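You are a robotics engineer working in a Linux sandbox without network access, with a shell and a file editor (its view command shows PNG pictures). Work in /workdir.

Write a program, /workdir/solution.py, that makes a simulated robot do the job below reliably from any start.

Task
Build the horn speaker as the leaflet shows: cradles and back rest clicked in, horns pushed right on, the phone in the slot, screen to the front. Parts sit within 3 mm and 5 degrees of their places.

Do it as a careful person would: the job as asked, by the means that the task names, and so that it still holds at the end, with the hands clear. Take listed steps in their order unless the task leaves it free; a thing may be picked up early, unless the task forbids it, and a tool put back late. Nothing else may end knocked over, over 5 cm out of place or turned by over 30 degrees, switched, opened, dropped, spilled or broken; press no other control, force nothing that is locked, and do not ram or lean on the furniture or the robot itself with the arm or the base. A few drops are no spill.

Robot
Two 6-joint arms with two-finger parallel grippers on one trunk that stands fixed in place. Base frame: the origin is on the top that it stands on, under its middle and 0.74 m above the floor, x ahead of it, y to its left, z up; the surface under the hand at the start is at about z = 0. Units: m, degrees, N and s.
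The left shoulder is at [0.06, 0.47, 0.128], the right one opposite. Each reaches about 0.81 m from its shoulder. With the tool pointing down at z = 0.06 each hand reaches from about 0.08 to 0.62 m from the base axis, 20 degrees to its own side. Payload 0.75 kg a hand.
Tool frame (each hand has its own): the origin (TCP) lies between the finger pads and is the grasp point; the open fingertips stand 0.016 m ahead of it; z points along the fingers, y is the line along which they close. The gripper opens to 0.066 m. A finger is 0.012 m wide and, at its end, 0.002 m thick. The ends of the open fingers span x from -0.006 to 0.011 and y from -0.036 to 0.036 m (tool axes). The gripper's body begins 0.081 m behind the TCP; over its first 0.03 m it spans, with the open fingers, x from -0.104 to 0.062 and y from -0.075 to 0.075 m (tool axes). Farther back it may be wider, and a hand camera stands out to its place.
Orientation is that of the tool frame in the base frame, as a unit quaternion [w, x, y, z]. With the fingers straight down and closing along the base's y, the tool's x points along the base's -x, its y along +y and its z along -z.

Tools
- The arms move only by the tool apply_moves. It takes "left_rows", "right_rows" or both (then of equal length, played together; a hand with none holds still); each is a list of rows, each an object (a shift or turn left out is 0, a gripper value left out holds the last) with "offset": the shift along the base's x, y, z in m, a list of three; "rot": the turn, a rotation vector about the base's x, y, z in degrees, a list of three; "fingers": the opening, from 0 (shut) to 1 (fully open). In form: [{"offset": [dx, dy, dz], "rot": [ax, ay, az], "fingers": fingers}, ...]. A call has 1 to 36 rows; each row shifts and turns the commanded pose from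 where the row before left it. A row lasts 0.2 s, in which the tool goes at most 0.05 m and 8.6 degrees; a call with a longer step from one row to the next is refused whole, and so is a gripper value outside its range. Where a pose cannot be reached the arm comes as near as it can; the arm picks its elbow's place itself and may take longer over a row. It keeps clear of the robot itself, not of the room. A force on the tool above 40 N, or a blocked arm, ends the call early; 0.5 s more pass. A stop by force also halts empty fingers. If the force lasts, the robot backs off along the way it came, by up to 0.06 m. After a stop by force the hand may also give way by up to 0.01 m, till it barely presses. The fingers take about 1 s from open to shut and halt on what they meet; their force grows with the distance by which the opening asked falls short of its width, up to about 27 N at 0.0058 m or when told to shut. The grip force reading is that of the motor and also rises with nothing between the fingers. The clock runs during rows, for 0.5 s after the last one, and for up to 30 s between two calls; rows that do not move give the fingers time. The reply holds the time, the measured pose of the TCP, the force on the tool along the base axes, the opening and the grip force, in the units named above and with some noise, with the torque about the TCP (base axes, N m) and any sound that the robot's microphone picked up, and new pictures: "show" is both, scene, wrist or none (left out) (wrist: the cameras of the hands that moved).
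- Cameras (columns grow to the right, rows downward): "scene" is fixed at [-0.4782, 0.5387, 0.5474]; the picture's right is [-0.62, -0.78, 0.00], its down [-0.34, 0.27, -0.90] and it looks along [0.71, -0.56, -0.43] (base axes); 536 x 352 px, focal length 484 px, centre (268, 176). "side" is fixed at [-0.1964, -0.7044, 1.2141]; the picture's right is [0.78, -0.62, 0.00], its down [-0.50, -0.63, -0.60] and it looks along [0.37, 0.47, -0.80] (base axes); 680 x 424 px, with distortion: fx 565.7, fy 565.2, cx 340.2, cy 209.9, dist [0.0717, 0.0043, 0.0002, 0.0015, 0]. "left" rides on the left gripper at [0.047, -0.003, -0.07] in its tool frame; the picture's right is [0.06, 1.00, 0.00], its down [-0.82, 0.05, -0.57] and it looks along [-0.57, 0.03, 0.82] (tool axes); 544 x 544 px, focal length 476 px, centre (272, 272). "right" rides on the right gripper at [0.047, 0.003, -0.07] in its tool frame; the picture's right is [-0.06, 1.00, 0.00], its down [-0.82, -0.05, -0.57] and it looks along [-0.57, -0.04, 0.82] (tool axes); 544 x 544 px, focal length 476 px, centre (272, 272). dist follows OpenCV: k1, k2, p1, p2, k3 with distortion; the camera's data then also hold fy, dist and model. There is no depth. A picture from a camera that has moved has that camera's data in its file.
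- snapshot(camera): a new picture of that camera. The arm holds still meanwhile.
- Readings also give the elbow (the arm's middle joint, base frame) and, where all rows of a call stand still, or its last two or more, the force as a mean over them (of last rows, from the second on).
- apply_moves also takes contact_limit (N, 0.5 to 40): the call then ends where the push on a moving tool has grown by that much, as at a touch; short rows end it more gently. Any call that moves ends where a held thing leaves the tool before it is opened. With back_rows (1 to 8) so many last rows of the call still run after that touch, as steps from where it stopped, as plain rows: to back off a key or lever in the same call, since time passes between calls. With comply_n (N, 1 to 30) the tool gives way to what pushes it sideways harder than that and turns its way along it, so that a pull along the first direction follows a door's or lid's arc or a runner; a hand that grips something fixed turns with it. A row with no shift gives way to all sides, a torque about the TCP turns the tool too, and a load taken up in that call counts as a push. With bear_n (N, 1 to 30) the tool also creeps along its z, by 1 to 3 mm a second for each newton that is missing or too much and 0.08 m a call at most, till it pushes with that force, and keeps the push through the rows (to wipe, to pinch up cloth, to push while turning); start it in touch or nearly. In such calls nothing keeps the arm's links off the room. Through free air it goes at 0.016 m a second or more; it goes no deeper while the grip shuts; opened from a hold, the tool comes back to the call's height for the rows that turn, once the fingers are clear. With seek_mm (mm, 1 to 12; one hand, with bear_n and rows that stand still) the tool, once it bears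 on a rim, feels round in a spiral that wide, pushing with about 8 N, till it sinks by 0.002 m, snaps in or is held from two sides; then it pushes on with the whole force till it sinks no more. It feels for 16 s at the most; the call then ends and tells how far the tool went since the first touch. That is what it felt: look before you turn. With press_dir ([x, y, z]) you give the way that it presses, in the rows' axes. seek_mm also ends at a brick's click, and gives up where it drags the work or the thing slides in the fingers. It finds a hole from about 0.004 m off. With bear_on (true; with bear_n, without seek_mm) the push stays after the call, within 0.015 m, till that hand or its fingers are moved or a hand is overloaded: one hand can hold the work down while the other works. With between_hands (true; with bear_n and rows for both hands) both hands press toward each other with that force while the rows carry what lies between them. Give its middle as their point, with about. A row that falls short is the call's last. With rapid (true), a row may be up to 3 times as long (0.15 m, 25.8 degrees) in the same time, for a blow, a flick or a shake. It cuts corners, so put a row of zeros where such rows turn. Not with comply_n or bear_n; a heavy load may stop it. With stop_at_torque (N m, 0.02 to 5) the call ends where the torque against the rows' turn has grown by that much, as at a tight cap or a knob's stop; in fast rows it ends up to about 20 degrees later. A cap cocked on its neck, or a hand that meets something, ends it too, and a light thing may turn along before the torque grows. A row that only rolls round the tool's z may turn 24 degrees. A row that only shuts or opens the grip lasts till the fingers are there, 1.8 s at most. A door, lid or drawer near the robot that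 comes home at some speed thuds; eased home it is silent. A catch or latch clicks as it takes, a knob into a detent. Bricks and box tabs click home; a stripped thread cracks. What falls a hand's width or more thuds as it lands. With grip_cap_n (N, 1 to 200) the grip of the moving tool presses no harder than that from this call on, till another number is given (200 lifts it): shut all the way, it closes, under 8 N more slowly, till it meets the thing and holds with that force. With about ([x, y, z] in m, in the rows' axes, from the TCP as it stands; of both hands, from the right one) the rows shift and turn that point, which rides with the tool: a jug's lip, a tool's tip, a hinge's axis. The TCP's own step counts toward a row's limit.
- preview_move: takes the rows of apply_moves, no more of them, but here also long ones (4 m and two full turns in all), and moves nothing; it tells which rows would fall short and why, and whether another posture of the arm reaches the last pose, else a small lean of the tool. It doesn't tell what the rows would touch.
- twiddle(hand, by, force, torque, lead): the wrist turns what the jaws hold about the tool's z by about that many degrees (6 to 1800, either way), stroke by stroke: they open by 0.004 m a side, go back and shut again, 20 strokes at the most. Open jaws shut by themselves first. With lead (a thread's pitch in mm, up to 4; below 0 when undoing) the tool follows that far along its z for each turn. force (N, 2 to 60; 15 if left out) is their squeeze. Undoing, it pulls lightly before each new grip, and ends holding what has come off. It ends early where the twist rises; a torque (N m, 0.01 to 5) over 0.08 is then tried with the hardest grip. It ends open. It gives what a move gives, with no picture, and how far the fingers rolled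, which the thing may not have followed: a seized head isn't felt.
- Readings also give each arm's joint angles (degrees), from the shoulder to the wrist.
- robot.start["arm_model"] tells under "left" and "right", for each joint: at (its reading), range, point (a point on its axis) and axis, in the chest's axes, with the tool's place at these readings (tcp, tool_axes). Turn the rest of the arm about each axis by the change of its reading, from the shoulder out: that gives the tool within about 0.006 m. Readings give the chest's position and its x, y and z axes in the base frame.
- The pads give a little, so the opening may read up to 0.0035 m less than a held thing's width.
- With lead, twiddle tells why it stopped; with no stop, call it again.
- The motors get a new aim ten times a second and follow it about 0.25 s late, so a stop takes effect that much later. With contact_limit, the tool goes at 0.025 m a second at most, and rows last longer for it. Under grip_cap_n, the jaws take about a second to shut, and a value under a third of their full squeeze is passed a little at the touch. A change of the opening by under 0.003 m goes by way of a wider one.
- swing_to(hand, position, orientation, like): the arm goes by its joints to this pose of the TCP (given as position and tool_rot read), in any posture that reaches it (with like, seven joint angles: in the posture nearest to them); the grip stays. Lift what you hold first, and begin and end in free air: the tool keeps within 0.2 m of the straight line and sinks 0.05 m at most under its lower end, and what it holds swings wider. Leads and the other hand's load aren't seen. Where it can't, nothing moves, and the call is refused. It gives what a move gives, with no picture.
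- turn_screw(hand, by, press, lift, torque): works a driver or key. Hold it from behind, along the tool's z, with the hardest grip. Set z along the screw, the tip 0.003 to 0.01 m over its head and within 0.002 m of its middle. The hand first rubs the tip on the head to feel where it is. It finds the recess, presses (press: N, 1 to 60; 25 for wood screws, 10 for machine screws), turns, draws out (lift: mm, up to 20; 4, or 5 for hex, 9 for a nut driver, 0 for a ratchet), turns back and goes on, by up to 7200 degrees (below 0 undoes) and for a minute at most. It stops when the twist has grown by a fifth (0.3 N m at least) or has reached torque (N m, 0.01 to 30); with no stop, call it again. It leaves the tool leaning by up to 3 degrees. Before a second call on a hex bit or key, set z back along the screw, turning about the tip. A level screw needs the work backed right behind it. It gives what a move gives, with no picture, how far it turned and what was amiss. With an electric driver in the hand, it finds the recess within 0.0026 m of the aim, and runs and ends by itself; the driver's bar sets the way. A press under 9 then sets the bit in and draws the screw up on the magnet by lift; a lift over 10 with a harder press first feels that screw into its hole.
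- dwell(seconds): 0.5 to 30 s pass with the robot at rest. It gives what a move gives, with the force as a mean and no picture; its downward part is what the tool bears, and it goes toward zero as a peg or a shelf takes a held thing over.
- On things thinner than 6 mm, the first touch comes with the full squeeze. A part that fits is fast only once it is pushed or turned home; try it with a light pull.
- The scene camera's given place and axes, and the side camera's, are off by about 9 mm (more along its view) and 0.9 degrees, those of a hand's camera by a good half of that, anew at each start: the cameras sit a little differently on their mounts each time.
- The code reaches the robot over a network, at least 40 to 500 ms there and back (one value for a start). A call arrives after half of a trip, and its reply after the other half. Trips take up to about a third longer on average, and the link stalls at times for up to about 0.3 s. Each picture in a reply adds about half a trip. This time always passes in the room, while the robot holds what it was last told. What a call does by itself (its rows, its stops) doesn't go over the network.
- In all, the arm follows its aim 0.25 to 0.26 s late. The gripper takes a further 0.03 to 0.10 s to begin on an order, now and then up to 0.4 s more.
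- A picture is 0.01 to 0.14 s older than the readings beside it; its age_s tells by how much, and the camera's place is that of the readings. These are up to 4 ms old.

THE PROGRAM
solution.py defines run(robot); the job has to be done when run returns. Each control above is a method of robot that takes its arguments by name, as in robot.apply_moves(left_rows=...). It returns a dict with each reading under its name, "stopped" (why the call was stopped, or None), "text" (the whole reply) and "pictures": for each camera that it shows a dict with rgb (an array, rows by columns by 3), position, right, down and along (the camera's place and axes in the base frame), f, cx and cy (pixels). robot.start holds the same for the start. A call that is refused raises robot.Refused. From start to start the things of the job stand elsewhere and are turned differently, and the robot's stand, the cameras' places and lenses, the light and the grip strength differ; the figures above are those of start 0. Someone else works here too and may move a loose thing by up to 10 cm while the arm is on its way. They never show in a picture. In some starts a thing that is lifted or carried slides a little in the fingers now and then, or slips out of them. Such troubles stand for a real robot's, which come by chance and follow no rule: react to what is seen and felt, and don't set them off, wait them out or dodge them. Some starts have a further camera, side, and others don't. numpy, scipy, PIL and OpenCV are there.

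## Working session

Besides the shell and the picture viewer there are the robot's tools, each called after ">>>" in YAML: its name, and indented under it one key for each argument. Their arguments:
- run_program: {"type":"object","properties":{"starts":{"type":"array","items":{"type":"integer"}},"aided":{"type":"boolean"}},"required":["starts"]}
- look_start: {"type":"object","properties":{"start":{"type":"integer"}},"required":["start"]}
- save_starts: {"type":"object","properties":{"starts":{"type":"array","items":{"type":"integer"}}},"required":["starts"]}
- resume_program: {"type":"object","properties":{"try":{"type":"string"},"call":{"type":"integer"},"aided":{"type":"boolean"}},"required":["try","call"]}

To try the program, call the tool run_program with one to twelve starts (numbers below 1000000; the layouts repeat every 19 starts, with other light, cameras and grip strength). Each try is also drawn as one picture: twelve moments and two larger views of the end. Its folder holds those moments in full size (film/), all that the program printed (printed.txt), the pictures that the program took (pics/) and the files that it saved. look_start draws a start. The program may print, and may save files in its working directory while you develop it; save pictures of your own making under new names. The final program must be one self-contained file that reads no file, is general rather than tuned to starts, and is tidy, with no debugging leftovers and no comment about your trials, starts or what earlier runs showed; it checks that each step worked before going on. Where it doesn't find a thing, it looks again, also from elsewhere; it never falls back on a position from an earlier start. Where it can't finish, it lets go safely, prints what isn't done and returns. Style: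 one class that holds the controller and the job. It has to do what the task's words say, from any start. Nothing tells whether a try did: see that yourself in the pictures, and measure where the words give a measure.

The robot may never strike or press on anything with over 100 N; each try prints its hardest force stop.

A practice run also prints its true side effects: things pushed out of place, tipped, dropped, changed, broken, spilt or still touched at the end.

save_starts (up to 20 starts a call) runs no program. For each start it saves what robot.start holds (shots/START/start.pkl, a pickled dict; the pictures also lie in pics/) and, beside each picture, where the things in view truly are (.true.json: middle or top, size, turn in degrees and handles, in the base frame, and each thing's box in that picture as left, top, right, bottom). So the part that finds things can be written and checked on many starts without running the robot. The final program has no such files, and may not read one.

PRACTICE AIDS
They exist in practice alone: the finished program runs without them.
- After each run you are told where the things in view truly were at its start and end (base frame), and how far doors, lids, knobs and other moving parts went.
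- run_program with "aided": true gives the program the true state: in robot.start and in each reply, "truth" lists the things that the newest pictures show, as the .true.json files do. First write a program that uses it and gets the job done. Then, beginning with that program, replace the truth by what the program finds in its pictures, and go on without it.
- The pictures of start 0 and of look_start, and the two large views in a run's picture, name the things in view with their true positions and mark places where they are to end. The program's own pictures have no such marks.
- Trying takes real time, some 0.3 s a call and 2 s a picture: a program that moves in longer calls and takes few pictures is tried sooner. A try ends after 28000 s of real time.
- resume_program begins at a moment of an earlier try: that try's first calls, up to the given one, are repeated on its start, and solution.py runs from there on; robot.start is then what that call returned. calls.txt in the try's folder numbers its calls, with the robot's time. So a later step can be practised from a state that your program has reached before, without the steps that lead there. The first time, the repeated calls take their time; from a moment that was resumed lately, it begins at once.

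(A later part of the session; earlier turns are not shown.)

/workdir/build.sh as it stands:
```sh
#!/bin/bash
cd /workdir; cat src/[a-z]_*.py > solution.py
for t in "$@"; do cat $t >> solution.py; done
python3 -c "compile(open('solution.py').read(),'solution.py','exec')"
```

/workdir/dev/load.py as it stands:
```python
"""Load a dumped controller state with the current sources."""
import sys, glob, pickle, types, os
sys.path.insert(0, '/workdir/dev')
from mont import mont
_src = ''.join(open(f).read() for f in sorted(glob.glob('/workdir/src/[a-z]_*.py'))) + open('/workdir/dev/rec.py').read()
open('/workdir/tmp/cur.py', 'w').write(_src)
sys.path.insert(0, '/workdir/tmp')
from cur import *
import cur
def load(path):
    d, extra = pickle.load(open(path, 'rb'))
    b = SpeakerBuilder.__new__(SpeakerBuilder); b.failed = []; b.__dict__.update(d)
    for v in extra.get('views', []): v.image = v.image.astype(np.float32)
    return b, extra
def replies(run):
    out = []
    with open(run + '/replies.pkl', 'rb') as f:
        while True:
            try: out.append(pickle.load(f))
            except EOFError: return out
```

```bash
cd /workdir && cat src/c_arm.py src/d_control.py
```

```text
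# ----------------------------------------------------------------------------------------- arms

# Joints: waist, upper arm from upright, bend of the elbow, forearm roll, wrist pitch, wrist roll.
JOINT_LOW = np.array([-170, -88, 14, -130, 12, -170.0])
JOINT_HIGH = np.array([170, 79, 160, 130, 122, 170.0])
DEAD_BAND = np.array([0.27, 0.6, 0.5, 0.1, 0.15, 0.3])  # how far a joint trails its aim
SAG = np.array([0, 0.185, 0, 0, 0, 0])  # degrees for each N m
STIFFNESS = np.array([100, 200, 180, 50, 70, 15]) * 1000 * RAD  # N mm a degree
FULL_OPENING = 66.0

# What an arm may be off by: joint zeros, sag of the joints, place of the hand, place of the shoulder.
ERROR_SPREAD = np.concatenate([np.full(6, 2.0), (0, 0.2, 0.4, 1, 1.5, 0.2), spread(2, 0.6), spread(8, 1.0)]) + 1e-3
ERROR_DRIFT = np.concatenate([np.zeros(18), spread((0.2, 0.2, 0), (0, 0, 0.02))])  # the board may slide


def arm_chain(arm, joints):
    """The tool's pose as the motors would tell it, the upper arm's and forearm's, and the joints' axes."""
    waist = shift(*arm.shoulder) @ turn(z=joints[0])
    upper = waist @ turn(y=joints[1] - 90)
    fore = upper @ shift(arm.lengths[0]) @ turn(y=joints[2])
    rolled = fore @ shift(arm.lengths[1]) @ turn(x=joints[3])
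    tool = rolled @ turn(y=joints[4] + 90) @ turn(z=joints[5]) @ shift(z=arm.lengths[2])
    return SimpleNamespace(
        tool=tool, upper=upper, fore=fore,
        pivots=np.array([frame[:3, 3] for frame in (waist, waist, fore, rolled, rolled, rolled)]),
        axes=np.array([waist[:3, 2], waist[:3, 1], waist[:3, 1], fore[:3, 0], rolled[:3, 1], tool[:3, 2]]))


def arm_joints(arm, tool):
    """The joint angles, elbow up, that bring the tool to a pose in the robot's frame, or nearest to it."""
    upper, fore, hand = arm.lengths
    wrist = tool[:3, 3] - hand * tool[:3, 2] - arm.shoulder
    reach = np.linalg.norm(wrist)
    bend = np.arccos(np.clip((reach ** 2 - upper ** 2 - fore ** 2) / (2 * upper * fore), -1, 1))
    lift = np.arccos(wrist[2] / reach) - np.arctan2(fore * np.sin(bend), upper + fore * np.cos(bend))
    waist = np.arctan2(wrist[1], wrist[0])
    rest = (turn(z=waist / RAD) @ turn(y=(lift + bend) / RAD - 90))[:3, :3].T @ tool[:3, :3]
    wrist_angles = (np.arctan2(rest[1, 2], -rest[2, 2]), np.arccos(np.clip(rest[0, 2], -1, 1)),
                    np.arctan2(rest[0, 1], -rest[0, 0]))
    return np.array([waist, lift, bend, *wrist_angles]) / RAD


def cramp(joints):
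    """How near to their limits the joints are: 1 for each that is at its limit."""
    return (np.maximum(1 - np.minimum(joints - JOINT_LOW, JOINT_HIGH - joints) / 25, 0) ** 2).sum()


def jacobian(chain, point):
    """Shift and turn of a point of the hand for a degree of each joint."""
    return np.vstack([np.cross(chain.axes, point - chain.pivots).T * RAD, chain.axes.T])


def joint_loads(chain):
    """The torques, in N m, that the arm's own weight puts on its joints."""
    weights = ((carry(chain.upper, (150, 0, 0)), 8, 2), (carry(chain.fore, (150, 0, 0)), 8, 3),
               (carry(chain.tool, (0, 0, -120)), 9, 6))
    return sum(-newtons * jacobian(chain, place)[2] / RAD / 1000 * (np.arange(6) < bearers)
               for place, newtons, bearers in weights)


def command_for(arm, aim):
    """The tool's pose to ask for, so that the arm sags to these joint angles."""
    return arm_chain(arm, aim - SAG * joint_loads(arm_chain(arm, aim))).tool


def error_rates(chain, point):
    """Shift and turn of a point of the hand for a unit of each of the arm's errors."""
    joints = jacobian(chain, point)
    rigid = []
    for axes, pivot in ((chain.tool[:3, :3], chain.tool[:3, 3]), (np.eye(3), chain.pivots[0])):
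        rigid.append(np.block([[axes, np.cross(axes.T, point - pivot).T * RAD], [np.zeros((3, 3)), axes]]))
    return np.hstack([joints, joints * joint_loads(chain), *rigid])


class SpeakerBuilder:
    """The controller of both arms, and the job. A step that can't be done raises RuntimeError."""

    def __init__(self, robot):
        self.robot = robot
        self.readings = robot.start
        self.random = np.random.default_rng(0)
        self.footing = shift(-180)  # the robot's frame in the board's
        self.at = {}  # poses of the things that no hand holds
        self.last_seen = {name: np.array([100.0, 100, 0]) for name in PLACES}  # where to look first for a lost part
        self.placed = []  # the parts that have been put on the base
        self.doubted = None  # the part that has last been looked for again because it matched poorly
        self.failed = []  # the hands and tool poses of the holds that have failed
        self.clicks = 0  # how many tabs have been heard to click in, and not to pop out again
        self.arms = {hand: self.new_arm(hand) for hand in HANDS}
        for hand, arm in self.arms.items():
            arm.aim = self.joints(hand)

    def new_arm(self, hand):
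        start = self.robot.start
        build = start["arm_model"][hand]
        points = 1000 * np.array([build["point"][1], build["point"][3], build["point"][5], build["tcp"]])
        mount = inverse(self.read_tool(hand)) @ self.new_view(start["pictures"][hand], hand).pose
        return SimpleNamespace(
            shoulder=points[0] + 1000 * np.array(start["chest position"]),
            lengths=np.linalg.norm(np.diff(points, axis=0), axis=1), mount=mount, band=DEAD_BAND.copy(),
            in_step=np.zeros(6, bool),  # whether each joint's aim is known; the robot shifts it in contact
            errors=np.zeros(len(ERROR_SPREAD)), doubt=np.diag(ERROR_SPREAD ** 2), part=None, grasp=None)

    # ------------------------------------------------------------------------ where the arms are

    def read_tool(self, hand):
        pose = shift(*1000 * np.array(self.readings[hand + "_position"]))
        pose[:3, :3] = Rotation.from_quat(np.roll(self.readings[hand + "_tool_rot"], -1)).as_matrix()
        return pose

    def joints(self, hand):
        return arm_joints(self.arms[hand], self.read_tool(hand))

    def opening(self, hand):
        return 1000 * self.readings[hand + "_opening"]

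    def force(self, hand):
        reading = self.readings.get(hand + "_mean force", self.readings[hand + "_wrist_force"])
        return self.footing[:3, :3] @ reading

    def tool(self, hand, joints=None):
        """The tool's true pose, now or at the given joint angles."""
        arm = self.arms[hand]
        chain = arm_chain(arm, self.joints(hand) if joints is None else joints)
        return self.footing @ nudged(chain.tool, error_rates(chain, chain.tool[:3, 3]) @ arm.errors)

    def solve(self, hand, tool, slack=0.0):
        """The joint angles for a true pose of the tool, or None where the arm can't take it."""
        arm = self.arms[hand]
        wanted = inverse(self.footing) @ tool
        joints = arm_joints(arm, wanted)
        for _ in range(3):
            chain = arm_chain(arm, joints)
            error = error_rates(chain, chain.tool[:3, 3]) @ arm.errors
            joints = arm_joints(arm, nudged(wanted, -error))
        inside = (joints > JOINT_LOW - slack).all() and (joints < JOINT_HIGH + slack).all()
        return joints if inside else None

    def reachable(self, hand, tool):
        joints = self.solve(hand, tool, slack=6)
        if joints is None:
            raise RuntimeError(f"the {hand} arm can't reach")
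        return joints

    def farthest(self, hand, tools):
        """The first of these poses that the arm can take, or else the last one."""
        return next((tool for tool in tools if self.solve(hand, tool) is not None), tools[-1])

    def holder(self, name):
        return next((hand for hand, arm in self.arms.items() if arm.part == name), None)

    def pose_of(self, name):
        hand = self.holder(name)
        return self.tool(hand) @ self.arms[hand].grasp.grip if hand else self.at[name]

    def set_pose(self, name, pose):
        hand = self.holder(name)
        if hand:
            self.arms[hand].grasp.grip = inverse(self.tool(hand)) @ pose
        else:
            self.at[name] = pose

    def forget(self, name):
        """Gives up what is known of a part's pose, but for where to look for it."""
        if name in self.at:
            self.last_seen[name] = carry(self.at.pop(name), MODELS[KIND[name]].middle)
        self.placed = [each for each in self.placed if each != name]

    def arm_solids(self, hand, joints=None, opening=None, laden=True):
        """The models and poses of an arm and of what it holds."""
        arm = self.arms[hand]
        joints = self.joints(hand) if joints is None else joints
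        tool = self.tool(hand, joints)
        solids = hand_solids(tool, self.opening(hand) if opening is None else opening)
        solids["forearm"] = (MODELS["link"], self.footing @ arm_chain(arm, joints).fore)
        if arm.part and laden:
            solids[arm.part] = (MODELS[KIND[arm.part]], tool @ arm.grasp.grip)
        return solids

    def things(self, without=()):
        return {name: (MODELS[KIND[name]], pose) for name, pose in self.at.items() if name not in without}

    def clearance(self, solids, obstacles, limit=20.0):
        least = min(carry(pose, shape.corners)[:, 2].min() for shape, pose in solids.values())
        for (shape, pose), (other, other_pose) in itertools.product(solids.values(), obstacles.values()):
            if least < -3:
                break
            least = min(least, separation(shape, pose, other, other_pose, limit))
        return min(least, limit)

    # ------------------------------------------------------------------------------------ moving

    def play(self, hand, rows, **options):
        try:
            self.readings = self.robot.apply_moves(**{hand + "_rows": rows}, **options)
        except self.robot.Refused as refusal:
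            raise RuntimeError(f"the robot refused a move ({refusal})") from refusal
        heard = str(self.readings.get("heard"))
        self.clicks += heard.count("snap") - heard.count("pop")

    def send(self, hand, aims, pace=35.0, fingers=None, rest=0, **options):
        """Leads the arm's aim through these joint angles; tells why it was stopped, if it was."""
        arm = self.arms[hand]
        aims, rows, passed = [arm.aim, *aims], [], [arm.aim]
        for start, end in zip(aims, aims[1:]):
            step = gap(command_for(arm, start), command_for(arm, end))
            distance, angle = sizes(step)
            count = int(max(distance / pace, angle / 7)) + 1
            rows += [{"offset": list(step[:3] / count / 1000), "rot": list(step[3:] / count)}] * count
            passed += list(np.linspace(start, end, int(distance) + 2))
        rows += [{"offset": [0, 0, 0]}] * rest
        if fingers is not None:
            rows = [dict(row, fingers=min(fingers / FULL_OPENING, 1.0)) for row in rows]
        arm.aim = aims[-1]
        arm.in_step &= "bear_n" not in options
        for first in range(0, len(rows), 36):
            self.play(hand, rows[first:first + 36], **options)
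            if self.readings["stopped"] or "out of reach" in self.readings["text"]:
                got = self.read_tool(hand)  # the aim is left on its way, as far along as the tool got
                arm.aim = min(passed, key=lambda aim: sum(sizes(gap(arm_chain(arm, aim).tool, got))))
                arm.in_step[:] = False
                break
        if arm.part and self.opening(hand) < max(arm.grasp.width - 8, 1.5):
            name, self.last_seen[arm.part], arm.part = arm.part, self.tool(hand)[:3, 3], None
            self.forget(name)
            raise RuntimeError(f"the {name} slipped out of the fingers")
        return self.readings["stopped"]

    def drive(self, hand, path, **options):
        """Takes the arm through free air along a path of joint angles, leading each joint by its dead band."""
        arm = self.arms[hand]
        start = self.joints(hand)
        reach = np.linalg.norm((arm_chain(arm, path[-1]).pivots[4] - arm.shoulder)[:2])
        band = arm.band * (1, 0.6 + reach / 600, 1, 1, 1, 1)  # the shoulder's friction grows with its load
        lead = first_lead = np.clip(arm.aim - start, -band - 0.3, band + 0.3)
        arm.aim = start + lead
        place, aims = start, []
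        for joints in path:
            moves = np.abs(joints - place) > 0.04
            lead = np.where(moves, np.sign(joints - place) * band, lead)
            place = np.where(moves, joints, place)
            aims.append(place + lead)
        stopped = self.send(hand, aims, **options)
        if not stopped:
            end, far = self.joints(hand), np.abs(place - start) > 4
            reversed_ = (np.abs(lead - first_lead) > 1.2 * band) & ~far & arm.in_step
            short = np.clip((place - end) * np.sign(lead), -0.3, 0.3)
            arm.band = np.clip(arm.band + 0.12 * short * reversed_, 0.7 * DEAD_BAND, 2.5 * DEAD_BAND)
            trailing = ((end - start) * np.sign(lead) > 0.1) | far
            arm.aim = arm.aim + (end + np.sign(lead) * band - arm.aim) * trailing * np.where(arm.in_step, 0.5, 0.9)
            arm.in_step |= trailing
        return stopped

    def glide(self, hand, tool, pace=12.0, **options):
        """Takes the tool straight to a pose."""
        start = self.tool(hand)
        step = gap(start, tool)
        distance, angle = sizes(step)
        count = int(max(distance / 8, angle / 4)) + 1
        path = [self.reachable(hand, nudged(start, step * (i + 1) / count)) for i in range(count)]
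        return self.drive(hand, path, pace=pace, **options)

    def settle(self, hand, tool, within):
        """Corrects the tool's pose until the fingertips lie about as near to their place as asked."""
        def miss():
            return max(sizes(gap(self.tool(hand) @ PINCH, tool @ PINCH)))

        for allowed in (within, within, 2 * within, 2.5 * within, 3 * within):
            if miss() > allowed:
                self.glide(hand, tool)
        if miss() > 6 * within:
            raise RuntimeError(f"the {hand} hand can't get to where it is needed")

    def grip(self, hand, opening):
        self.send(hand, [], fingers=opening, rest=3)

    def detours(self, hand, start, goal):
        """Paths of joint angles from start to goal: the straight one, then ones that go up and round."""
        shoulder = carry(self.footing, self.arms[hand].shoulder)

        def raised(pose, height, pulls=(0, 0.1, 0.2)):
            lifted = (shift(*pull * (shoulder - pose[:3, 3])[:2], max(0, height - pose[2, 3])) @ pose for pull in pulls)
            return next((joints for joints in (self.solve(hand, pose) for pose in lifted) if joints is not None), None)

        def through(*stops):
            stops, path = [start, *(joints for joints in stops if joints is not None), goal], []
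            for a, b in zip(stops, stops[1:]):
                count = int(max(np.abs(b - a)[:3].max() / 2.5, np.abs(b - a).max() / 6) + 0.98)
                path += [a + (b - a) * (i + 1) / count for i in range(count)]
            return path or [goal]

        def climb(pose, height):
            return [raised(pose, level) for level in (*np.arange(pose[2, 3], height - 10, 30), height)]

        yield through()
        for attempt in range(50):
            height, back = 140 + 50 * (attempt % 4), 60 * (attempt // 4 % 2)
            steps = [shift(*self.random.normal(0, 25, 2)) if attempt % 5 > 2 else np.eye(4) for _ in range(2)]
            first, last = (step @ self.tool(hand, end) @ shift(z=-back) for step, end in zip(steps, (start, goal)))
            stray = self.random.normal((0, -15, 10, 0, 0, 0), (20, 15, 15, 10, 15, 15)) * (0.4 + attempt / 50)
            middle = np.clip((start + goal) / 2 + stray, JOINT_LOW + (0, 0, 20, 0, 0, 0), JOINT_HIGH)
            aside = [raised(pose, height, self.random.uniform(0.1, 0.5, 3)) for pose in (first, last)]
            between = [] if attempt < 8 else aside if attempt % 3 else [middle]
            yield through(*climb(first, height), *between, *climb(last, height)[::-1])

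    def plan(self, hand, goal, opening=None):
        """A path of joint angles that keeps the arm and its load clear, also as the fingers go to an opening."""
        start, part = self.joints(hand), self.arms[hand].part
        obstacles = [*self.things().values(), *self.arm_solids(OTHER[hand]).values()]

        def room(joints):
            solids = self.arm_solids(hand, joints)
            if part:
                solids["slid"] = (solids[part][0], shift(z=-SLIDE) @ solids[part][1])
            elif opening is not None and abs(opening - self.opening(hand)) > 2:
                later = hand_solids(solids["hand"][1], opening)
                solids.update({"later " + name: later[name] for name in ("finger+", "finger-")})
            return np.array([[carry(pose, shape.corners)[:, 2].min(),
                              *(separation(shape, pose, *obstacle, 17) for obstacle in obstacles)]
                             for shape, pose in solids.values()])

        ends = [(joints, room(joints)) for joints in (start, goal)]

        def free(joints, wanted, share, growth):
            """Two solids may be close only near an end of the path at which they are close."""
            near = np.minimum(*(np.minimum(there - 1.5, share * there) + growth * np.abs(joints - end).max()
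                                for end, there in ends))
            return (room(joints) >= np.minimum(near, wanted)).all()

        for care in ((15, 1, 0.7), (12, 0.7, 0.3), (7, 0.4, 0.05)):
            for path in self.detours(hand, start, goal):
                if all(free(path[i], *care) for i in self.random.permutation(len(path))):
                    return path
        raise RuntimeError(f"the {hand} arm finds no free way")

    def travel(self, hand, goal, fingers=None, **options):
        """Takes the arm to joint angles, round whatever is in the way. The fingers move once they have room."""
        def cramped(joints):
            return fingers is not None and abs(fingers - self.opening(hand)) > 2 and any(
                self.clearance(hand_solids(self.tool(hand, joints), opening), self.things(), 8) < 7
                for opening in np.linspace(fingers, self.opening(hand), 3, endpoint=False))

        for _ in range(3):
            path = self.plan(hand, goal, fingers)
            early = len(list(itertools.takewhile(cramped, [self.joints(hand), *path][:-2])))
            stopped = early and self.drive(hand, path[:early])
            stopped = stopped or self.drive(hand, path[early:], fingers=fingers, **options)
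            if stopped:
                raise RuntimeError(f"the {hand} arm was stopped on its way: {stopped}")
            if sizes(gap(self.tool(hand), self.tool(hand, goal)))[0] < 25:
                return
        raise RuntimeError(f"the {hand} hand can't get to where it is needed")

    def park(self, hand):
        home = arm_joints(self.arms[hand], shift(230, SIDE[hand] * 360, 250) @ pointing(-SIDE[hand] * 45))
        if np.abs(home - self.joints(hand)).max() > 5:
            self.travel(hand, home)

    def swing(self, hand, point, move):
        """The turn of the wrist alone that moves a point sideways; the wrist has little friction."""
        chain = arm_chain(self.arms[hand], self.joints(hand))
        lever = carry(inverse(self.footing), point) - chain.pivots[4]
        spin = np.cross(lever, move @ self.footing[:3, :3]) / (lever @ lever) / RAD
        return np.r_[0, 0, 0, np.linalg.solve(chain.axes[3:].T, spin)]

    def flex(self, hand, point, force):
        """How far the aim has to lie beyond the joints for a point to push with a force."""
        rates = jacobian(arm_chain(self.arms[hand], self.joints(hand)), carry(inverse(self.footing), point))[:3]
        return (force @ self.footing[:3, :3]) @ rates / RAD / STIFFNESS

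    def rub(self, hand, changes, newtons, pace=0.7, rest=2):
        """Leads the aim through these changes of the joints while the tool bears down."""
        aims = [self.arms[hand].aim + change for change in changes]
        self.send(hand, aims, pace=pace, rest=rest, bear_n=newtons, press_dir=list(DOWN))

    def relax(self, hand):
        """Gives way until the tool no longer presses on anything."""
        for _ in range(4):
            self.send(hand, [], rest=3)
            if np.linalg.norm(self.force(hand)) < 3:
                break
            change = self.flex(hand, self.tool(hand)[:3, 3], 0.7 * self.force(hand))
            self.send(hand, [self.arms[hand].aim + change], pace=4)
        self.arms[hand].aim = self.joints(hand)
```

```bash
cd /workdir && cat src/e_seeing.py src/f_finding.py
```

```text
    # ------------------------------------------------------------------------------------ seeing

    def new_view(self, picture, hand):
        pose = shift(*1000 * np.array(picture["position"]))
        pose[:3, :3] = Rotation.from_matrix(np.array([picture[k] for k in ("right", "down", "along")]).T).as_matrix()
        return SimpleNamespace(
            hand=hand, pose=pose, focal=picture["f"], centre=np.array([picture["cx"], picture["cy"]]) - 0.5,
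            image=cv2.GaussianBlur(picture["rgb"].astype(np.float32), (0, 0), 0.7),
            size=np.array(picture["rgb"].shape[1::-1]))

    def photograph(self, hand):
        """A picture from a hand's camera, with the camera's pose as far as the arm's is known."""
        self.play(hand, [{"offset": [0, 0, 0]}], show="wrist")
        view = self.new_view(self.readings["pictures"][hand], hand)
        view.joints = {each: self.joints(each) for each in HANDS}
        view.openings = {each: self.opening(each) for each in HANDS}
        self.expect(view)
        return view

    def camera_rates(self, view):
        arm = self.arms[view.hand]
        chain = arm_chain(arm, view.joints[view.hand])
        return np.kron(np.eye(2), self.footing[:3, :3]) @ error_rates(chain, (chain.tool @ arm.mount)[:3, 3])

    def camera(self, view):
        return self.tool(view.hand, view.joints[view.hand]) @ self.arms[view.hand].mount

    def expect(self, view):
        rates = self.camera_rates(view)
        view.pose = view.expected = self.camera(view)
        view.doubt = np.sqrt(np.diag(rates @ self.arms[view.hand].doubt @ rates.T)) + spread(0.5, 0.2)

    def learn(self, view):
        """Updates the arm's errors by where the camera was found to be."""
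        arm, rates = self.arms[view.hand], self.camera_rates(view)
        noise = np.linalg.inv(view.information / 6 + np.diag(spread(50, 20) ** -2)) + np.diag(spread(0.3, 0.1) ** 2)
        gain = arm.doubt @ rates.T @ np.linalg.inv(rates @ arm.doubt @ rates.T + noise)
        arm.errors = arm.errors + gain @ gap(self.camera(view), view.pose)
        arm.doubt = arm.doubt - gain @ rates @ arm.doubt + np.diag(ERROR_DRIFT ** 2)

    def scene(self, view, poses=None):
        """All that is known to stand before a view; poses overrides where things are."""
        tool, other = view.pose @ inverse(self.arms[view.hand].mount), OTHER[view.hand]
        scene = self.arm_solids(other, view.joints[other], view.openings[other], laden=False)
        own = hand_solids(tool, view.openings[view.hand])
        scene.update({"own " + name: own[name] for name in ("finger+", "finger-")})
        held = {arm.part: self.pose_of(arm.part) for arm in self.arms.values() if arm.part}
        for name, pose in {**self.at, **held, **(poses or {})}.items():
            hand = self.holder(name)
            if hand:  # the arm has crept since the picture was taken
                pose = self.tool(hand, view.joints[hand]) @ inverse(self.tool(hand)) @ pose
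            scene[name] = (MODELS[KIND[name]], pose)
        return scene

    def landmarks(self):
        return [name for name in self.at if name not in ["stand", "leaflet", *self.placed]]

    def fit(self, views, guesses=None, doubts=None, radii=(8, 5, 3, 2, 2), cameras=True):
        """Fits the cameras' poses, and those of the guessed things, to the edges in the pictures.

        Gives for each guessed thing its pose, and the number and share of its edge points that match.
        """
        guesses = guesses or {}
        poses, loose = dict(guesses), list(guesses)
        names = loose + [name for name in self.landmarks() if cameras and name not in loose]
        doubt = [doubts[name] for name in loose] + [view.doubt if cameras else spread(1e-3, 1e-3) for view in views]
        prior = np.concatenate(doubt) ** -2 * 4
        middles = [shift(*MODELS[KIND[name]].middle) for name in loose]
        for radius in radii:
            columns = []
            for v, view in enumerate(views):
                edges = visible_edges(view, self.scene(view, poses), names)
                offset, weight = match_edges(view, edges, radius)
                rate = np.zeros((len(offset), len(loose) + len(views), 6))
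                rate[:, len(loose) + v] = -edge_rates(view, edges, view.pose[:3, 3])
                for k, name in enumerate(loose):
                    rate[:, k] = edge_rates(view, edges, (poses[name] @ middles[k])[:3, 3]) * (edges.owner == k)[:, None]
                columns.append((rate.reshape(len(offset), len(prior)), offset, weight, edges.owner, np.full(len(offset), v)))
            rates, offsets, weights, owners, sources = (np.concatenate(column) for column in zip(*columns))
            pull = [gap(poses[name] @ middle, guesses[name] @ middle) for name, middle in zip(loose, middles)]
            pull += [gap(view.pose, view.expected) * cameras for view in views]
            step, information = robust_step(rates, offsets, weights, radius, prior, np.concatenate(pull))
            for k, name in enumerate(loose):
                poses[name] = nudged(poses[name] @ middles[k], step[6 * k:6 * k + 6]) @ inverse(middles[k])
            for k, view in enumerate(views if cameras else [], len(loose)):
                view.pose = nudged(view.pose, step[6 * k:6 * k + 6])
        matched = (weights > 0) & (np.abs(offsets - rates @ step) < 1)

        def tally(among):
            return matched[among].sum(), matched[among].sum() / max(among.sum(), 1)

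        for v, view in enumerate(views if cameras else []):
            own = slice(6 * (len(loose) + v), 6 * (len(loose) + v + 1))
            steady = np.isin(owners, [k for k, name in enumerate(names) if name in self.landmarks()]) & (sources == v)
            view.count, view.share = tally(steady)
            view.found = view.count > 80 and view.share > 0.45
            view.information = information[own, own]
        return {name: SimpleNamespace(pose=poses[name], **dict(zip(("count", "share"), tally(owners == k))))
                for k, name in enumerate(loose)}

    def locate(self, view):
        """Finds the camera's true pose from the known things that it shows; tells if they match."""
        doubt = view.doubt[3:].max()
        if doubt > 0.5:
            edges = visible_edges(view, self.scene(view), self.landmarks())
            reach = min(3 * doubt + 1, 8)
            swings, rolls = np.arange(-reach, reach, 0.5), np.arange(-(reach // 1.5), reach // 1.5 + 1) * 1.5
            poses = pose_grid(about_x=swings, about_y=swings, about_z=rolls) @ inverse(view.pose)
            view.pose = inverse(poses[template_scores(view, edges, poses).argmax()])
        self.fit([view], radii=(10, 7, 5, 3, 2, 2) if doubt > 0.5 else (6, 3, 2))
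        if not view.found:
            view.pose = view.expected
        return view.found

    def look(self, hand):
        view = self.photograph(hand)
        self.locate(view)
        return view

    def trace(self, views, name, guess, pivot, reach, doubt):
        """Searches round a guessed pose, by moves of about reach at the pivot, for where a part's edges match."""
        edges = [visible_edges(view, self.scene(view, {name: guess}), [name]) for view in views]
        shown = [(view, edge, view.focal / np.linalg.norm(edge.points - view.pose[:3, 3], axis=1).mean())
                 for view, edge in zip(views, edges) if len(edge.points)]
        steps, best = np.zeros((1, 6)), guess
        for part, blur in ((1, 1.8), (0.3, 1.1), (0.1, 0.6)) if shown else ():
            tries = np.repeat(steps, 3000 // len(steps), 0) + self.random.normal(0, part * reach, (3000, 6))
            steps = np.vstack([steps, tries])
            moves = pivot @ poses_from(steps) @ inverse(pivot)
            scores = sum(template_scores(view, edge, inverse(view.pose) @ moves, max(blur * scale, 1.5))
                         * np.sqrt(len(edge.points)) for view, edge, scale in shown)
            steps, best = steps[np.argsort(-scores)[:30]], moves[scores.argmax()] @ guess
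        fits = [self.fit(views, {name: pose}, {name: 1.5 * doubt}, cameras=False)[name] for pose in (guess, best)]
        return max(fits, key=lambda found: found.count * found.share)

    def seek(self, views, name, doubt, wide):
        """A first guess at a part's pose from a search round where it should be.

        A wide search also finds a part that has slid far in the fingers, or swung round between them.
        """
        guess, hand = self.pose_of(name), self.holder(name)
        pivot, reach = shift(*carry(guess, MODELS[KIND[name]].middle)), 2.5 * doubt
        if hand:
            slip = next((view.pose @ inverse(view.expected) for view in views if view.hand == hand), np.eye(4))
            guess, pivot, reach = slip @ guess, slip @ self.tool(hand) @ PINCH, spread((5, 0.7, 6), (0.7, 8, 0.7))
        swings = [pivot @ turn(y=angle) @ inverse(pivot) for angle in ((0, 40, -40, 80, -80) if wide else (0,))]
        traces = [self.trace(views, name, swing @ guess, pivot, reach * (1 + 1.5 * wide), doubt) for swing in swings]
        return max(traces, key=lambda trace: trace.count * trace.share ** 2).pose

    def measure(self, views, *names, doubt=spread(2, 2), wide=False):
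        """Updates the arms' errors and the poses of the speaker's parts, and searches for the named parts."""
        if not views:
            raise RuntimeError("there is no room for a camera")
        guesses = {each: self.pose_of(each) for each in ["base", *self.placed]}
        doubts = {each: PLAY[KIND[each]] for each in guesses}
        found = self.fit(views, guesses, doubts)
        if names:
            guesses = {each: thing.pose for each, thing in found.items()}
            for name in names:
                guesses[name], doubts[name] = self.seek(views, name, doubt, wide), doubt
            found = self.fit(views, guesses, doubts, radii=(4, 3, 2))
        for view in views:
            if view.found:
                self.learn(view)
        for each, thing in found.items():
            thing.sure = thing.share > 0.45 and thing.count > 25
            if thing.sure:
                self.set_pose(each, thing.pose)
        return found

    def calibrate_mount(self, views):
        """Finds where the camera sits on its hand from the outline of the fingers in its pictures."""
        arm = self.arms[views[0].hand]
        corners = np.array([(-23.8, 6.6, -50), (0.3, 0, 16), (10.3, 0, 16), (10.3, 1.5, 16), (19.4, 21.5, -30)])

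        def outline(view, mount):
            points, across, half = [], [], view.openings[view.hand] / 2
            for side, (a, b, count) in itertools.product(BOTH, ((1, 0, 30), (1, 2, 10), (3, 4, 30))):
                end = corners[a] + (corners[b] - corners[a]) * (0.45 if count > 10 else 1)
                line = np.linspace(corners[a], end, count + 2)[1:-1] + (0, half, 0)
                pixels = project(view, carry(inverse(mount), line * (1, side, 1)))
                inner = project(view, carry(inverse(mount), (4, side * (half + 5), 2)))
                normal = (pixels[-1] - pixels[0])[::-1] * (-1, 1)
                normal *= np.sign(normal @ (pixels[0] - inner)) / np.linalg.norm(normal)
                points.append(line * (1, side, 1))
                across.append(np.tile(normal, (count, 1)))
            points = np.vstack(points)
            return SimpleNamespace(points=points, across=np.vstack(across), step=np.ones((len(points), 3)),
                                   pixels=project(view, carry(inverse(mount), points)))

        across, along = np.arange(-12, 12.1, 1), np.arange(-20, 20.1, 2.5)
        poses = pose_grid(across, across, along) @ inverse(arm.mount)
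        scores = sum(template_scores(view, outline(view, arm.mount), poses, blur=3) for view in views)
        mount = inverse(poses[scores.argmax()])
        for radius in (10, 6, 4, 3, 2, 2):
            rates, offsets, weights = [], [], []
            for view in views:
                edges = outline(view, mount)
                offset, weight = match_edges(view, edges, radius)
                rates.append(-edge_rates(SimpleNamespace(pose=mount, focal=view.focal), edges, mount[:3, 3]))
                offsets.append(offset)
                weights.append(weight * ((edges.pixels > 2) & (edges.pixels < view.size - 3)).all(1))
            step, _ = robust_step(np.vstack(rates), np.concatenate(offsets), np.concatenate(weights), radius,
                                  spread(5, 0.3) ** -2 * 4, gap(mount, arm.mount))
            mount = nudged(mount, step)
        arm.mount = mount

    def find_board(self, view):
        """Looks for the board all over the table; leaves the view's pose in the board's frame."""
        self.expect(view)
        seen_from = view.pose
        edges = visible_edges(view, self.things(), ["base"])
        moves = pose_grid(np.arange(-100, 101, 5), np.arange(-160, 161, 5), about_z=np.arange(-24, 25, 4))
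        scores = template_scores(view, edges, inverse(seen_from) @ moves, blur=3)
        for _ in range(4):
            best = moves[scores.argmax()]
            view.pose = view.expected = inverse(best) @ seen_from
            view.doubt = spread(20, 4)
            self.fit([view], radii=(14, 10, 7))
            view.expected, view.doubt = view.pose, spread(10, 1.5)
            if self.locate(view) and view.share > 0.55:
                return True
            scores[np.linalg.norm(moves[:, :3, 3] - best[:3, 3], axis=1) < 20] = 0
        return False

    def follow_board(self, view):
        """Checks if the board has slid on the table, and takes that into account."""
        if self.find_board(view) and view.count > 300:
            camera = self.camera(view)
            change = turn(z=gap(camera, view.pose)[5])
            change[:2, 3] = (view.pose - change @ camera)[:2, 3]
            self.footing = change @ self.footing
            self.at.update({name: change @ self.at[name] for name in ("stand", "leaflet")})
            self.note("board", gap(np.eye(4), change), view.share, view.count)
        self.expect(view)
        self.locate(view)

    def viewpoint(self, hand, focus, yaw, lean, distance, avoid=(), subject=()):
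        """Joint angles from which the camera sees a point, as near to the wanted way as there is room."""
        arm = self.arms[hand]
        others = [self.arm_solids(OTHER[hand]), *avoid]
        obstacles = {**self.things(), **{(i, name): solid for i, solids in enumerate(others) for name, solid in solids.items()}}
        screen = {**self.things(subject), **{name: solid for name, solid in others[-1].items() if name not in subject}}
        changes = itertools.product((0, -15, 15, -30, 30, -50, 50), (0, -10, 10, -20, 20, -35), (0, 35, 70, -25, 120))
        for d_yaw, d_lean, d_far in sorted(changes, key=lambda c: abs(c[0]) / 15 + abs(c[1]) / 10 + abs(c[2]) / 30):
            camera = pointing(yaw + d_yaw, lean + d_lean) @ arm.mount
            camera[:3, 3] = focus - (distance + d_far) * (camera[:3, 2] - 0.08 * camera[:3, 1])
            joints = self.solve(hand, camera @ inverse(arm.mount))
            if joints is None or self.clearance(self.arm_solids(hand, joints, FULL_OPENING), obstacles, 26) < 25:
                continue
            lens = SimpleNamespace(pose=camera, focal=500.0, centre=np.zeros(2))
            spot = carry(inverse(camera), focus)
            pixels = project(lens, spot) + [(0, 0), (30, 0), (-30, 0), (0, 30), (0, -30)]
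            if (cast(lens, pixels, screen)[0] > spot[2] - 45).sum() >= 4:
                return joints
        return None

    def look_at(self, hand, focus, yaw, lean, distance, **options):
        """A located picture of a point, or None if there is no room for the camera."""
        joints = self.viewpoint(hand, np.array(focus, float), yaw, lean, distance, **options)
        if joints is None:
            return None
        self.travel(hand, joints, fingers=FULL_OPENING)
        view = self.look(hand)
        if not view.found:
            self.follow_board(view)
        return view

    def survey(self):
        """Finds the board, and calibrates the cameras' mounts and the arms. Gives the pictures."""
        self.at = {}
        for hand in HANDS:
            self.park(hand)
        views = {hand: [] for hand in HANDS}
        for hand in HANDS:
            for y, z, yaw, opening in ((190, 230, -90, 30), (220, 250, -80, 48), (200, 240, -95, 66)):
                tool = shift(190, SIDE[hand] * y, z) @ pointing(SIDE[hand] * yaw) @ poses_from(self.random.normal(0, spread(5, 1), (1, 6)))[0]
                self.travel(hand, arm_joints(self.arms[hand], tool), fingers=opening, rest=3)
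                views[hand].append(self.photograph(hand))
            self.calibrate_mount(views[hand])
        self.at = {"board": np.eye(4), "base": np.eye(4), **HOLDERS}
        firsts = [next(filter(self.find_board, views[hand][::-1]), None) for hand in HANDS]
        if not all(firsts):
            raise RuntimeError("the parts board isn't in sight")
        found, read = (np.array([pose[:2, 3] for pose in poses])
                       for poses in ([view.pose for view in firsts], map(self.camera, firsts)))
        change = turn(z=(np.arctan2(*(found[0] - found[1])[::-1]) - np.arctan2(*(read[0] - read[1])[::-1])) / RAD)
        change[:2, 3] = found.mean(0) - change[:2, :2] @ read.mean(0)
        self.footing = self.at["stand"] = change @ self.footing
        for first in firsts:
            self.learn(first)
            for view in views[first.hand]:
                if view is not first:
                    self.expect(view)
                    if self.locate(view):
                        self.learn(view)
        return views["left"] + views["right"]

    # ----------------------------------------------------------------------------------- finding

    def lookouts(self, hand):
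        """Pictures, one after another, of the table on a hand's side."""
        for focus, yaw, lean, distance in (((130, 250, 30), -20, -15, 330), ((130, 90, 40), -35, -10, 310),
                                           ((60, 200, 30), -110, -25, 330), ((60, 340, 30), -10, -25, 330),
                                           ((-70, 150, 20), -130, -20, 320), ((230, 330, 20), -30, -15, 300)):
            side = SIDE[hand]
            view = self.look_at(hand, np.array(focus) * (1, side, 1), side * yaw, lean, distance)
            if view:
                self.measure([view])
                yield view

    def find_leaflet(self, views):
        """Finds the standing leaflet, which the arms have to keep clear of."""
        shape, doubt = MODELS["leaflet"], spread((10, 20, 0.01), (0.01, 0.01, 4))

        def best_fit(poses, radii):
            fits = [self.fit(views, {"leaflet": pose}, {"leaflet": doubt}, radii, cameras=False) for pose in poses]
            return max((found["leaflet"] for found in fits), key=lambda found: found.count)

        del self.at["leaflet"]
        maps = [colour_map(view, self.scene(view)) for view in views]
        grid = pose_grid(np.arange(220, 381, 15), np.arange(-250, 251, 25), about_z=np.arange(-32, 33, 4))
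        found = best_fit(evolve(maps, shape, grid, self.random, spread((12, 15, 0), (0, 0, 3)), 4, 24), (20, 14, 10, 7, 5, 3))
        if found.share < 0.45:
            scores = colour_scores(maps, shape, grid, 600)
            found = best_fit([found.pose, *grid[np.argsort(-scores)[:60:4]]], (30, 20, 14, 10, 7, 5, 3))
        self.at["leaflet"] = best_fit([found.pose @ shift(y=y) for y in range(-90, 91, 15)], (14, 7, 3)).pose

    def phone_marks(self, views, pose):
        """How often the phone's lens and earpiece are seen where a pose has them, less how often they are missed."""
        votes = 0
        for view, (spot, reach, sign) in itertools.product(views, PHONE_MARKS):
            seen = inverse(view.pose) @ pose
            line = carry(seen, spot + np.outer(np.linspace(-reach, reach, 9), (0, 0, 1)))
            pixels, distance = project(view, line), np.linalg.norm(line[4])
            facing = -np.sign(spot[0]) * seen[:3, 0] @ line[4] / distance
            if (facing > distance / 900 and ((pixels > 0) & (pixels < view.size)).all()
                    and (cast(view, pixels, self.scene(view, {"phone": pose}))[0] > line[:, 2] - 2).all()):
                light = sign * np.log(sample(view.image, pixels).mean(1) + 8)
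                votes += np.clip((light[2:7].max() - max(light[0], light[-1])) / 0.2 - 1, -1, 1)
        return votes

    def judge(self, views, maps, name, poses):
        """Of these poses of a part and their look-alikes, the one that the pictures bear out best."""
        shape = MODELS[KIND[name]]

        def tried(pose):
            found = self.fit(views, {name: pose}, {name: spread(8, 8)}, radii=(10, 7, 5, 3, 2), cameras=False)[name]
            found.colour = colour_scores(maps, shape, found.pose[None], 600)[0]
            found.sure = found.share > 0.55 and found.count > 100 and found.colour > 0.05
            found.merit = max(found.colour, 0.01) * found.share ** 2 * (carry(found.pose, shape.corners)[:, 2].min() > -4)
            if name == "phone":
                found.merit *= 1.3 ** (self.phone_marks(views, found.pose) + found.pose[2, 2])
            return found

        best = max(map(tried, poses), key=lambda found: found.merit)
        return max([best, *(tried(best.pose @ flip) for flip in FLIPS[KIND[name]][1:])], key=lambda found: found.merit)

    def recognise(self, views, name, shunned=()):
        """Searches pictures for a part in any stance, anywhere but at the shunned points."""
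        shape = MODELS[KIND[name]]
        self.at.pop(name, None)
        maps = [colour_map(view, self.scene(view)) for view in views]
        poses = proposals(maps, shape, self.random)
        for point in shunned:
            far = np.linalg.norm(poses[:, :3, :3] @ shape.middle + poses[:, :3, 3] - point, axis=1) > 60
            poses = poses[far] if far.any() else poses
        return self.judge(views, maps, name, evolve(maps, shape, poses, self.random, spread(12, 15), 7, 30))

    def look_round(self, point, distance, subject):
        """Pictures of a point from two sides, by the hand that is nearer to it."""
        hand = "left" if carry(inverse(self.footing), point)[1] > 0 else "right"
        self.park(OTHER[hand])
        away = point - carry(self.footing, self.arms[hand].shoulder)
        yaw = np.arctan2(away[1], away[0]) / RAD
        views = [self.look_at(hand, point, yaw + change, -5, distance, subject=subject) for change in (-45, 45)]
        views = [view for view in views if view]
        if views:
            self.measure(views)
        return views

    def hunt(self, name, views=()):
        """Finds a part that isn't where it was thought to be: near there first, then all over the table."""
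        views, shape, shunned = list(views), MODELS[KIND[name]], []
        self.forget(name)
        if not views:
            views = self.look_round(np.r_[self.last_seen[name][:2], 25], 330, [])
        further = itertools.chain(*map(self.lookouts, HANDS[::1 if self.last_seen[name][1] > 0 else -1]))
        while True:
            found = self.recognise(views, name, shunned) if views else None
            if found and found.colour > 0.05:
                self.at[name] = found.pose
                close = self.look_round(carry(found.pose, shape.middle), 230, [name])
                views = views[-8:] + close
                found = self.recognise(views, name, shunned)
                self.note("hunt", name, carry(found.pose, shape.middle), found.pose[2, :3], "%.2f %.2f" % (found.share, found.colour), found.count)
                if found.sure and close:
                    self.at[name] = found.pose
                    return
                if found.share < 0.35:
                    shunned.append(carry(found.pose, shape.middle))
            more = list(itertools.islice(further, 2))
            if not more:
                raise RuntimeError(f"the {name} is nowhere to be seen")
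            views = views[-8:] + more

    def take_stock(self):
        """Finds out where everything is."""
        views = self.survey()
        self.at["leaflet"] = shift(270)
        for hand in HANDS:
            self.park(OTHER[hand])
            views += itertools.islice(self.lookouts(hand), 3 if hand == "left" else 2)
        self.find_leaflet(views)
        missing = ["duct"]
        for name, pose in HOLDERS.items():
            found = self.fit(views, {name: pose}, {name: RESTING}, cameras=False)[name]
            self.note("stock", name, "%.2f" % found.share, gap(pose, found.pose))
            self.at[name] = found.pose
            if found.share < 0.5:
                missing.append(name)
                self.forget(name)
        for name in missing:
            found = self.recognise(views, name)
            self.note("found", name, carry(found.pose, MODELS[KIND[name]].middle), found.pose[2, :3], "%.2f %.2f" % (found.share, found.colour), found.count)
            if found.sure:
                self.at[name] = found.pose
            else:
                self.hunt(name, views)
```

```bash
cd /workdir && cat tmp/r36.py; cat dev/t1.py dev/rec.py; cat tmp/ed.py
```

```text
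import sys; sys.path.insert(0,'/workdir/dev')
from load import *
def desc(h): return h and '%s %.1f %s %s %s at %s axis %s'%(h.hand[0],h.cost,carry(inverse(h.grasp.grip), PINCH[:3, 3]).round(0), inverse(h.grasp.grip)[:3, 2].round(2),h.opening,h.pose[:3,3].round(),h.pose[:3,0].round(1))
def sim(b,name):
    for k in range(4):
        t=time.time(); r=b.choose_route(name)
        if r: print('  route',desc(r[0]) if hasattr(r[0],'pose') else 'held','|',desc(r[1]),r[2] is not None,'%.0f s'%(time.time()-t)); return
        if not b.holder(name):
            takes, rests = b.holds([b.at[name]], GRASPS[KIND[name]]), stances(MODELS[KIND[name]])
            for take in takes: take.cost += min(slant(rest @ take.grasp.grip[2, :3]) + unhandy(name, rest) for rest in rests)
            take=b.best_hold(name,takes); print('  take',desc(take))
            if not take: return
            b.at.pop(name); a=b.arms[take.hand]; a.part=name; a.grasp=new_grasp(take.grasp.grip,take.grasp.width)
        hand=b.holder(name); h=b.free_spot(hand); print('  lay',desc(h),'%.0f s'%(time.time()-t))
        b.arms[hand].part=None; b.at[name]=shift(z=-2)@h.pose
for run,ck,name in (('035_start39','07','right horn'),('034_start28','06','right horn'),('035_start30','05','left horn')):
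    b,_=load(glob.glob(f'runs/{run}/ck_{ck}*')[0]); print(run)
    if name not in b.at and not b.holder(name): b.at[name]=shift(-18,122,53.5)@turn(y=-90)
    sim(b,name)
import builtins
LOG = open('notes.txt', 'w')
def print(*a, **kw):
    builtins.print(*a, **kw)
    if 'file' not in kw: builtins.print(*a, file=LOG, flush=True)
class Dev(SpeakerBuilder):
    tries = 0
    def note(b, *words):
        print('  ', *words, file=LOG, flush=True)
    def ck(b, label):
        b.tries += 1; b.label = '%02d_' % b.tries + label.replace(' ', '_'); b.shots = 0
        checkpoint(b, b.label)
    def measure(b, views, *names, **kw):
        found = super().measure(views, *names, **kw); name = names[0] if names else None
        if name and getattr(b, 'label', None) and (b.shots < 2 or not found[name].sure):
            b.shots += 1
            for i, v in enumerate(views): cv2.imwrite(f'm{b.label}_{b.robot.n}_{i}.jpg', overlay(b, v, {name: found[name].pose}, scale=1.5))
        return found
    def play(b, hand, rows, **kw):
        super().play(hand, rows, **kw)
        if b.readings['stopped'] and 'as much as was asked' not in b.readings['stopped']: print('   STOP', b.robot.n, b.readings['stopped'][:100])
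        if 'out of reach' in b.readings['text']: print('   SHORT', b.robot.n, b.readings['text'].split('as far as the arm can')[1].split('\n')[0][:110])
        h = b.readings.get('heard')
        if h and h.replace('snap', '').replace('pop', '').strip(', '): print('   HEARD', b.robot.n, h)
    def mount(b, name):
        b.ck(name); super().mount(name)
    def lay_aside(b, name):
        b.ck('aside'); super().lay_aside(name)
    def make_fast(b):
        b.ck('fast'); super().make_fast()
    def build(b):
        try: super().build()
        except Exception as e:
            if not isinstance(e, RuntimeError):
                import traceback; print(traceback.format_exc())
            raise
    def finish(b, hand):
        if hand == 'left': b.ck('end')
        super().finish(hand)
def run(robot):
    Dev(Recorder(robot)).work()


# ======== dev only ========
import pickle, time, os, copy
np.set_printoptions(suppress=True, linewidth=170, precision=2)
class Recorder:
    def __init__(s, robot):
        s.r = robot; s.start = robot.start; s.Refused = robot.Refused; s.n = 0
        s.f = open('replies.pkl', 'wb'); pickle.dump(('start', {}, robot.start), s.f)
    def __getattr__(s, name):
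        def call(**kw):
            o = getattr(s.r, name)(**kw); s.n += 1
            pickle.dump((name, kw, o), s.f); s.f.flush()
            return o
        return call
def overlay(b, view, poses=None, names=None, scale=1):
    im = cv2.resize(np.clip(view.image[:, :, ::-1], 0, 255).astype(np.uint8), None, fx=scale, fy=scale, interpolation=cv2.INTER_CUBIC)
    sc = b.scene(view, poses); E = visible_edges(view, sc, names or [n for n in sc if n in KIND and n != 'stand'])
    off, w = match_edges(view, E, 2)
    for p, o, ww in zip(E.pixels, off, w):
        cv2.circle(im, tuple(np.round(((p + .5) * scale - .5) * 8).astype(int)), 6, (0, 255, 0) if ww > 0 and abs(o) < 1 else (0, 0, 255), -1, cv2.LINE_AA, 3)
    return np.ascontiguousarray(im[::-1, ::-1])
def dump(b, path, **extra):
    pickle.dump(({k: v for k, v in b.__dict__.items() if k != 'robot'}, extra), open(path, 'wb'))
def checkpoint(b, label, **extra):
    dump(b, f'ck_{label}.pkl', n=b.robot.n, **extra); b.note('==== checkpoint', label, 'call', b.robot.n, 't %.0f' % b.readings['time_s'])
def restore(cls, robot, path):
    d, extra = pickle.load(open(path, 'rb'))
    b = cls.__new__(cls); b.__dict__.update(d); b.robot = Recorder(robot); b.robot.n = extra['n']; b.readings = robot.start

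    return b, extra
def truth_pose(b, name):
    t = [t for t in b.robot.start['truth'] if name in t['name']][0]
    bs = [t for t in b.robot.start['truth'] if 'speaker base' in t['name']][0]['centre']
    c = 1000 * (np.array(t['centre']) - [bs[0], bs[1], 0])
    return shift(*c) @ turn(z=t['yaw'] + 90)
def save_views(b, views, label):
    for i, v in enumerate(views): cv2.imwrite(f'{label}_{i}.png', overlay(b, v, scale=2))
def sub(f,a,b):
    s=open('/workdir/src/'+f).read(); assert s.count(a)==1,(f,a,s.count(a)); open('/workdir/src/'+f,'w').write(s.replace(a,b))
def between(f,a,b,new):
    s=open('/workdir/src/'+f).read(); assert s.count(a)==1,(f,a,s.count(a)); i=s.index(a); j=s.index(b,i); open('/workdir/src/'+f,'w').write(s[:i]+new+s[j:])
```

```bash
cd /workdir && ./build.sh dev/rec.py dev/t1.py && cp -r src tmp/src_bak9
```

```text
(no output)
```

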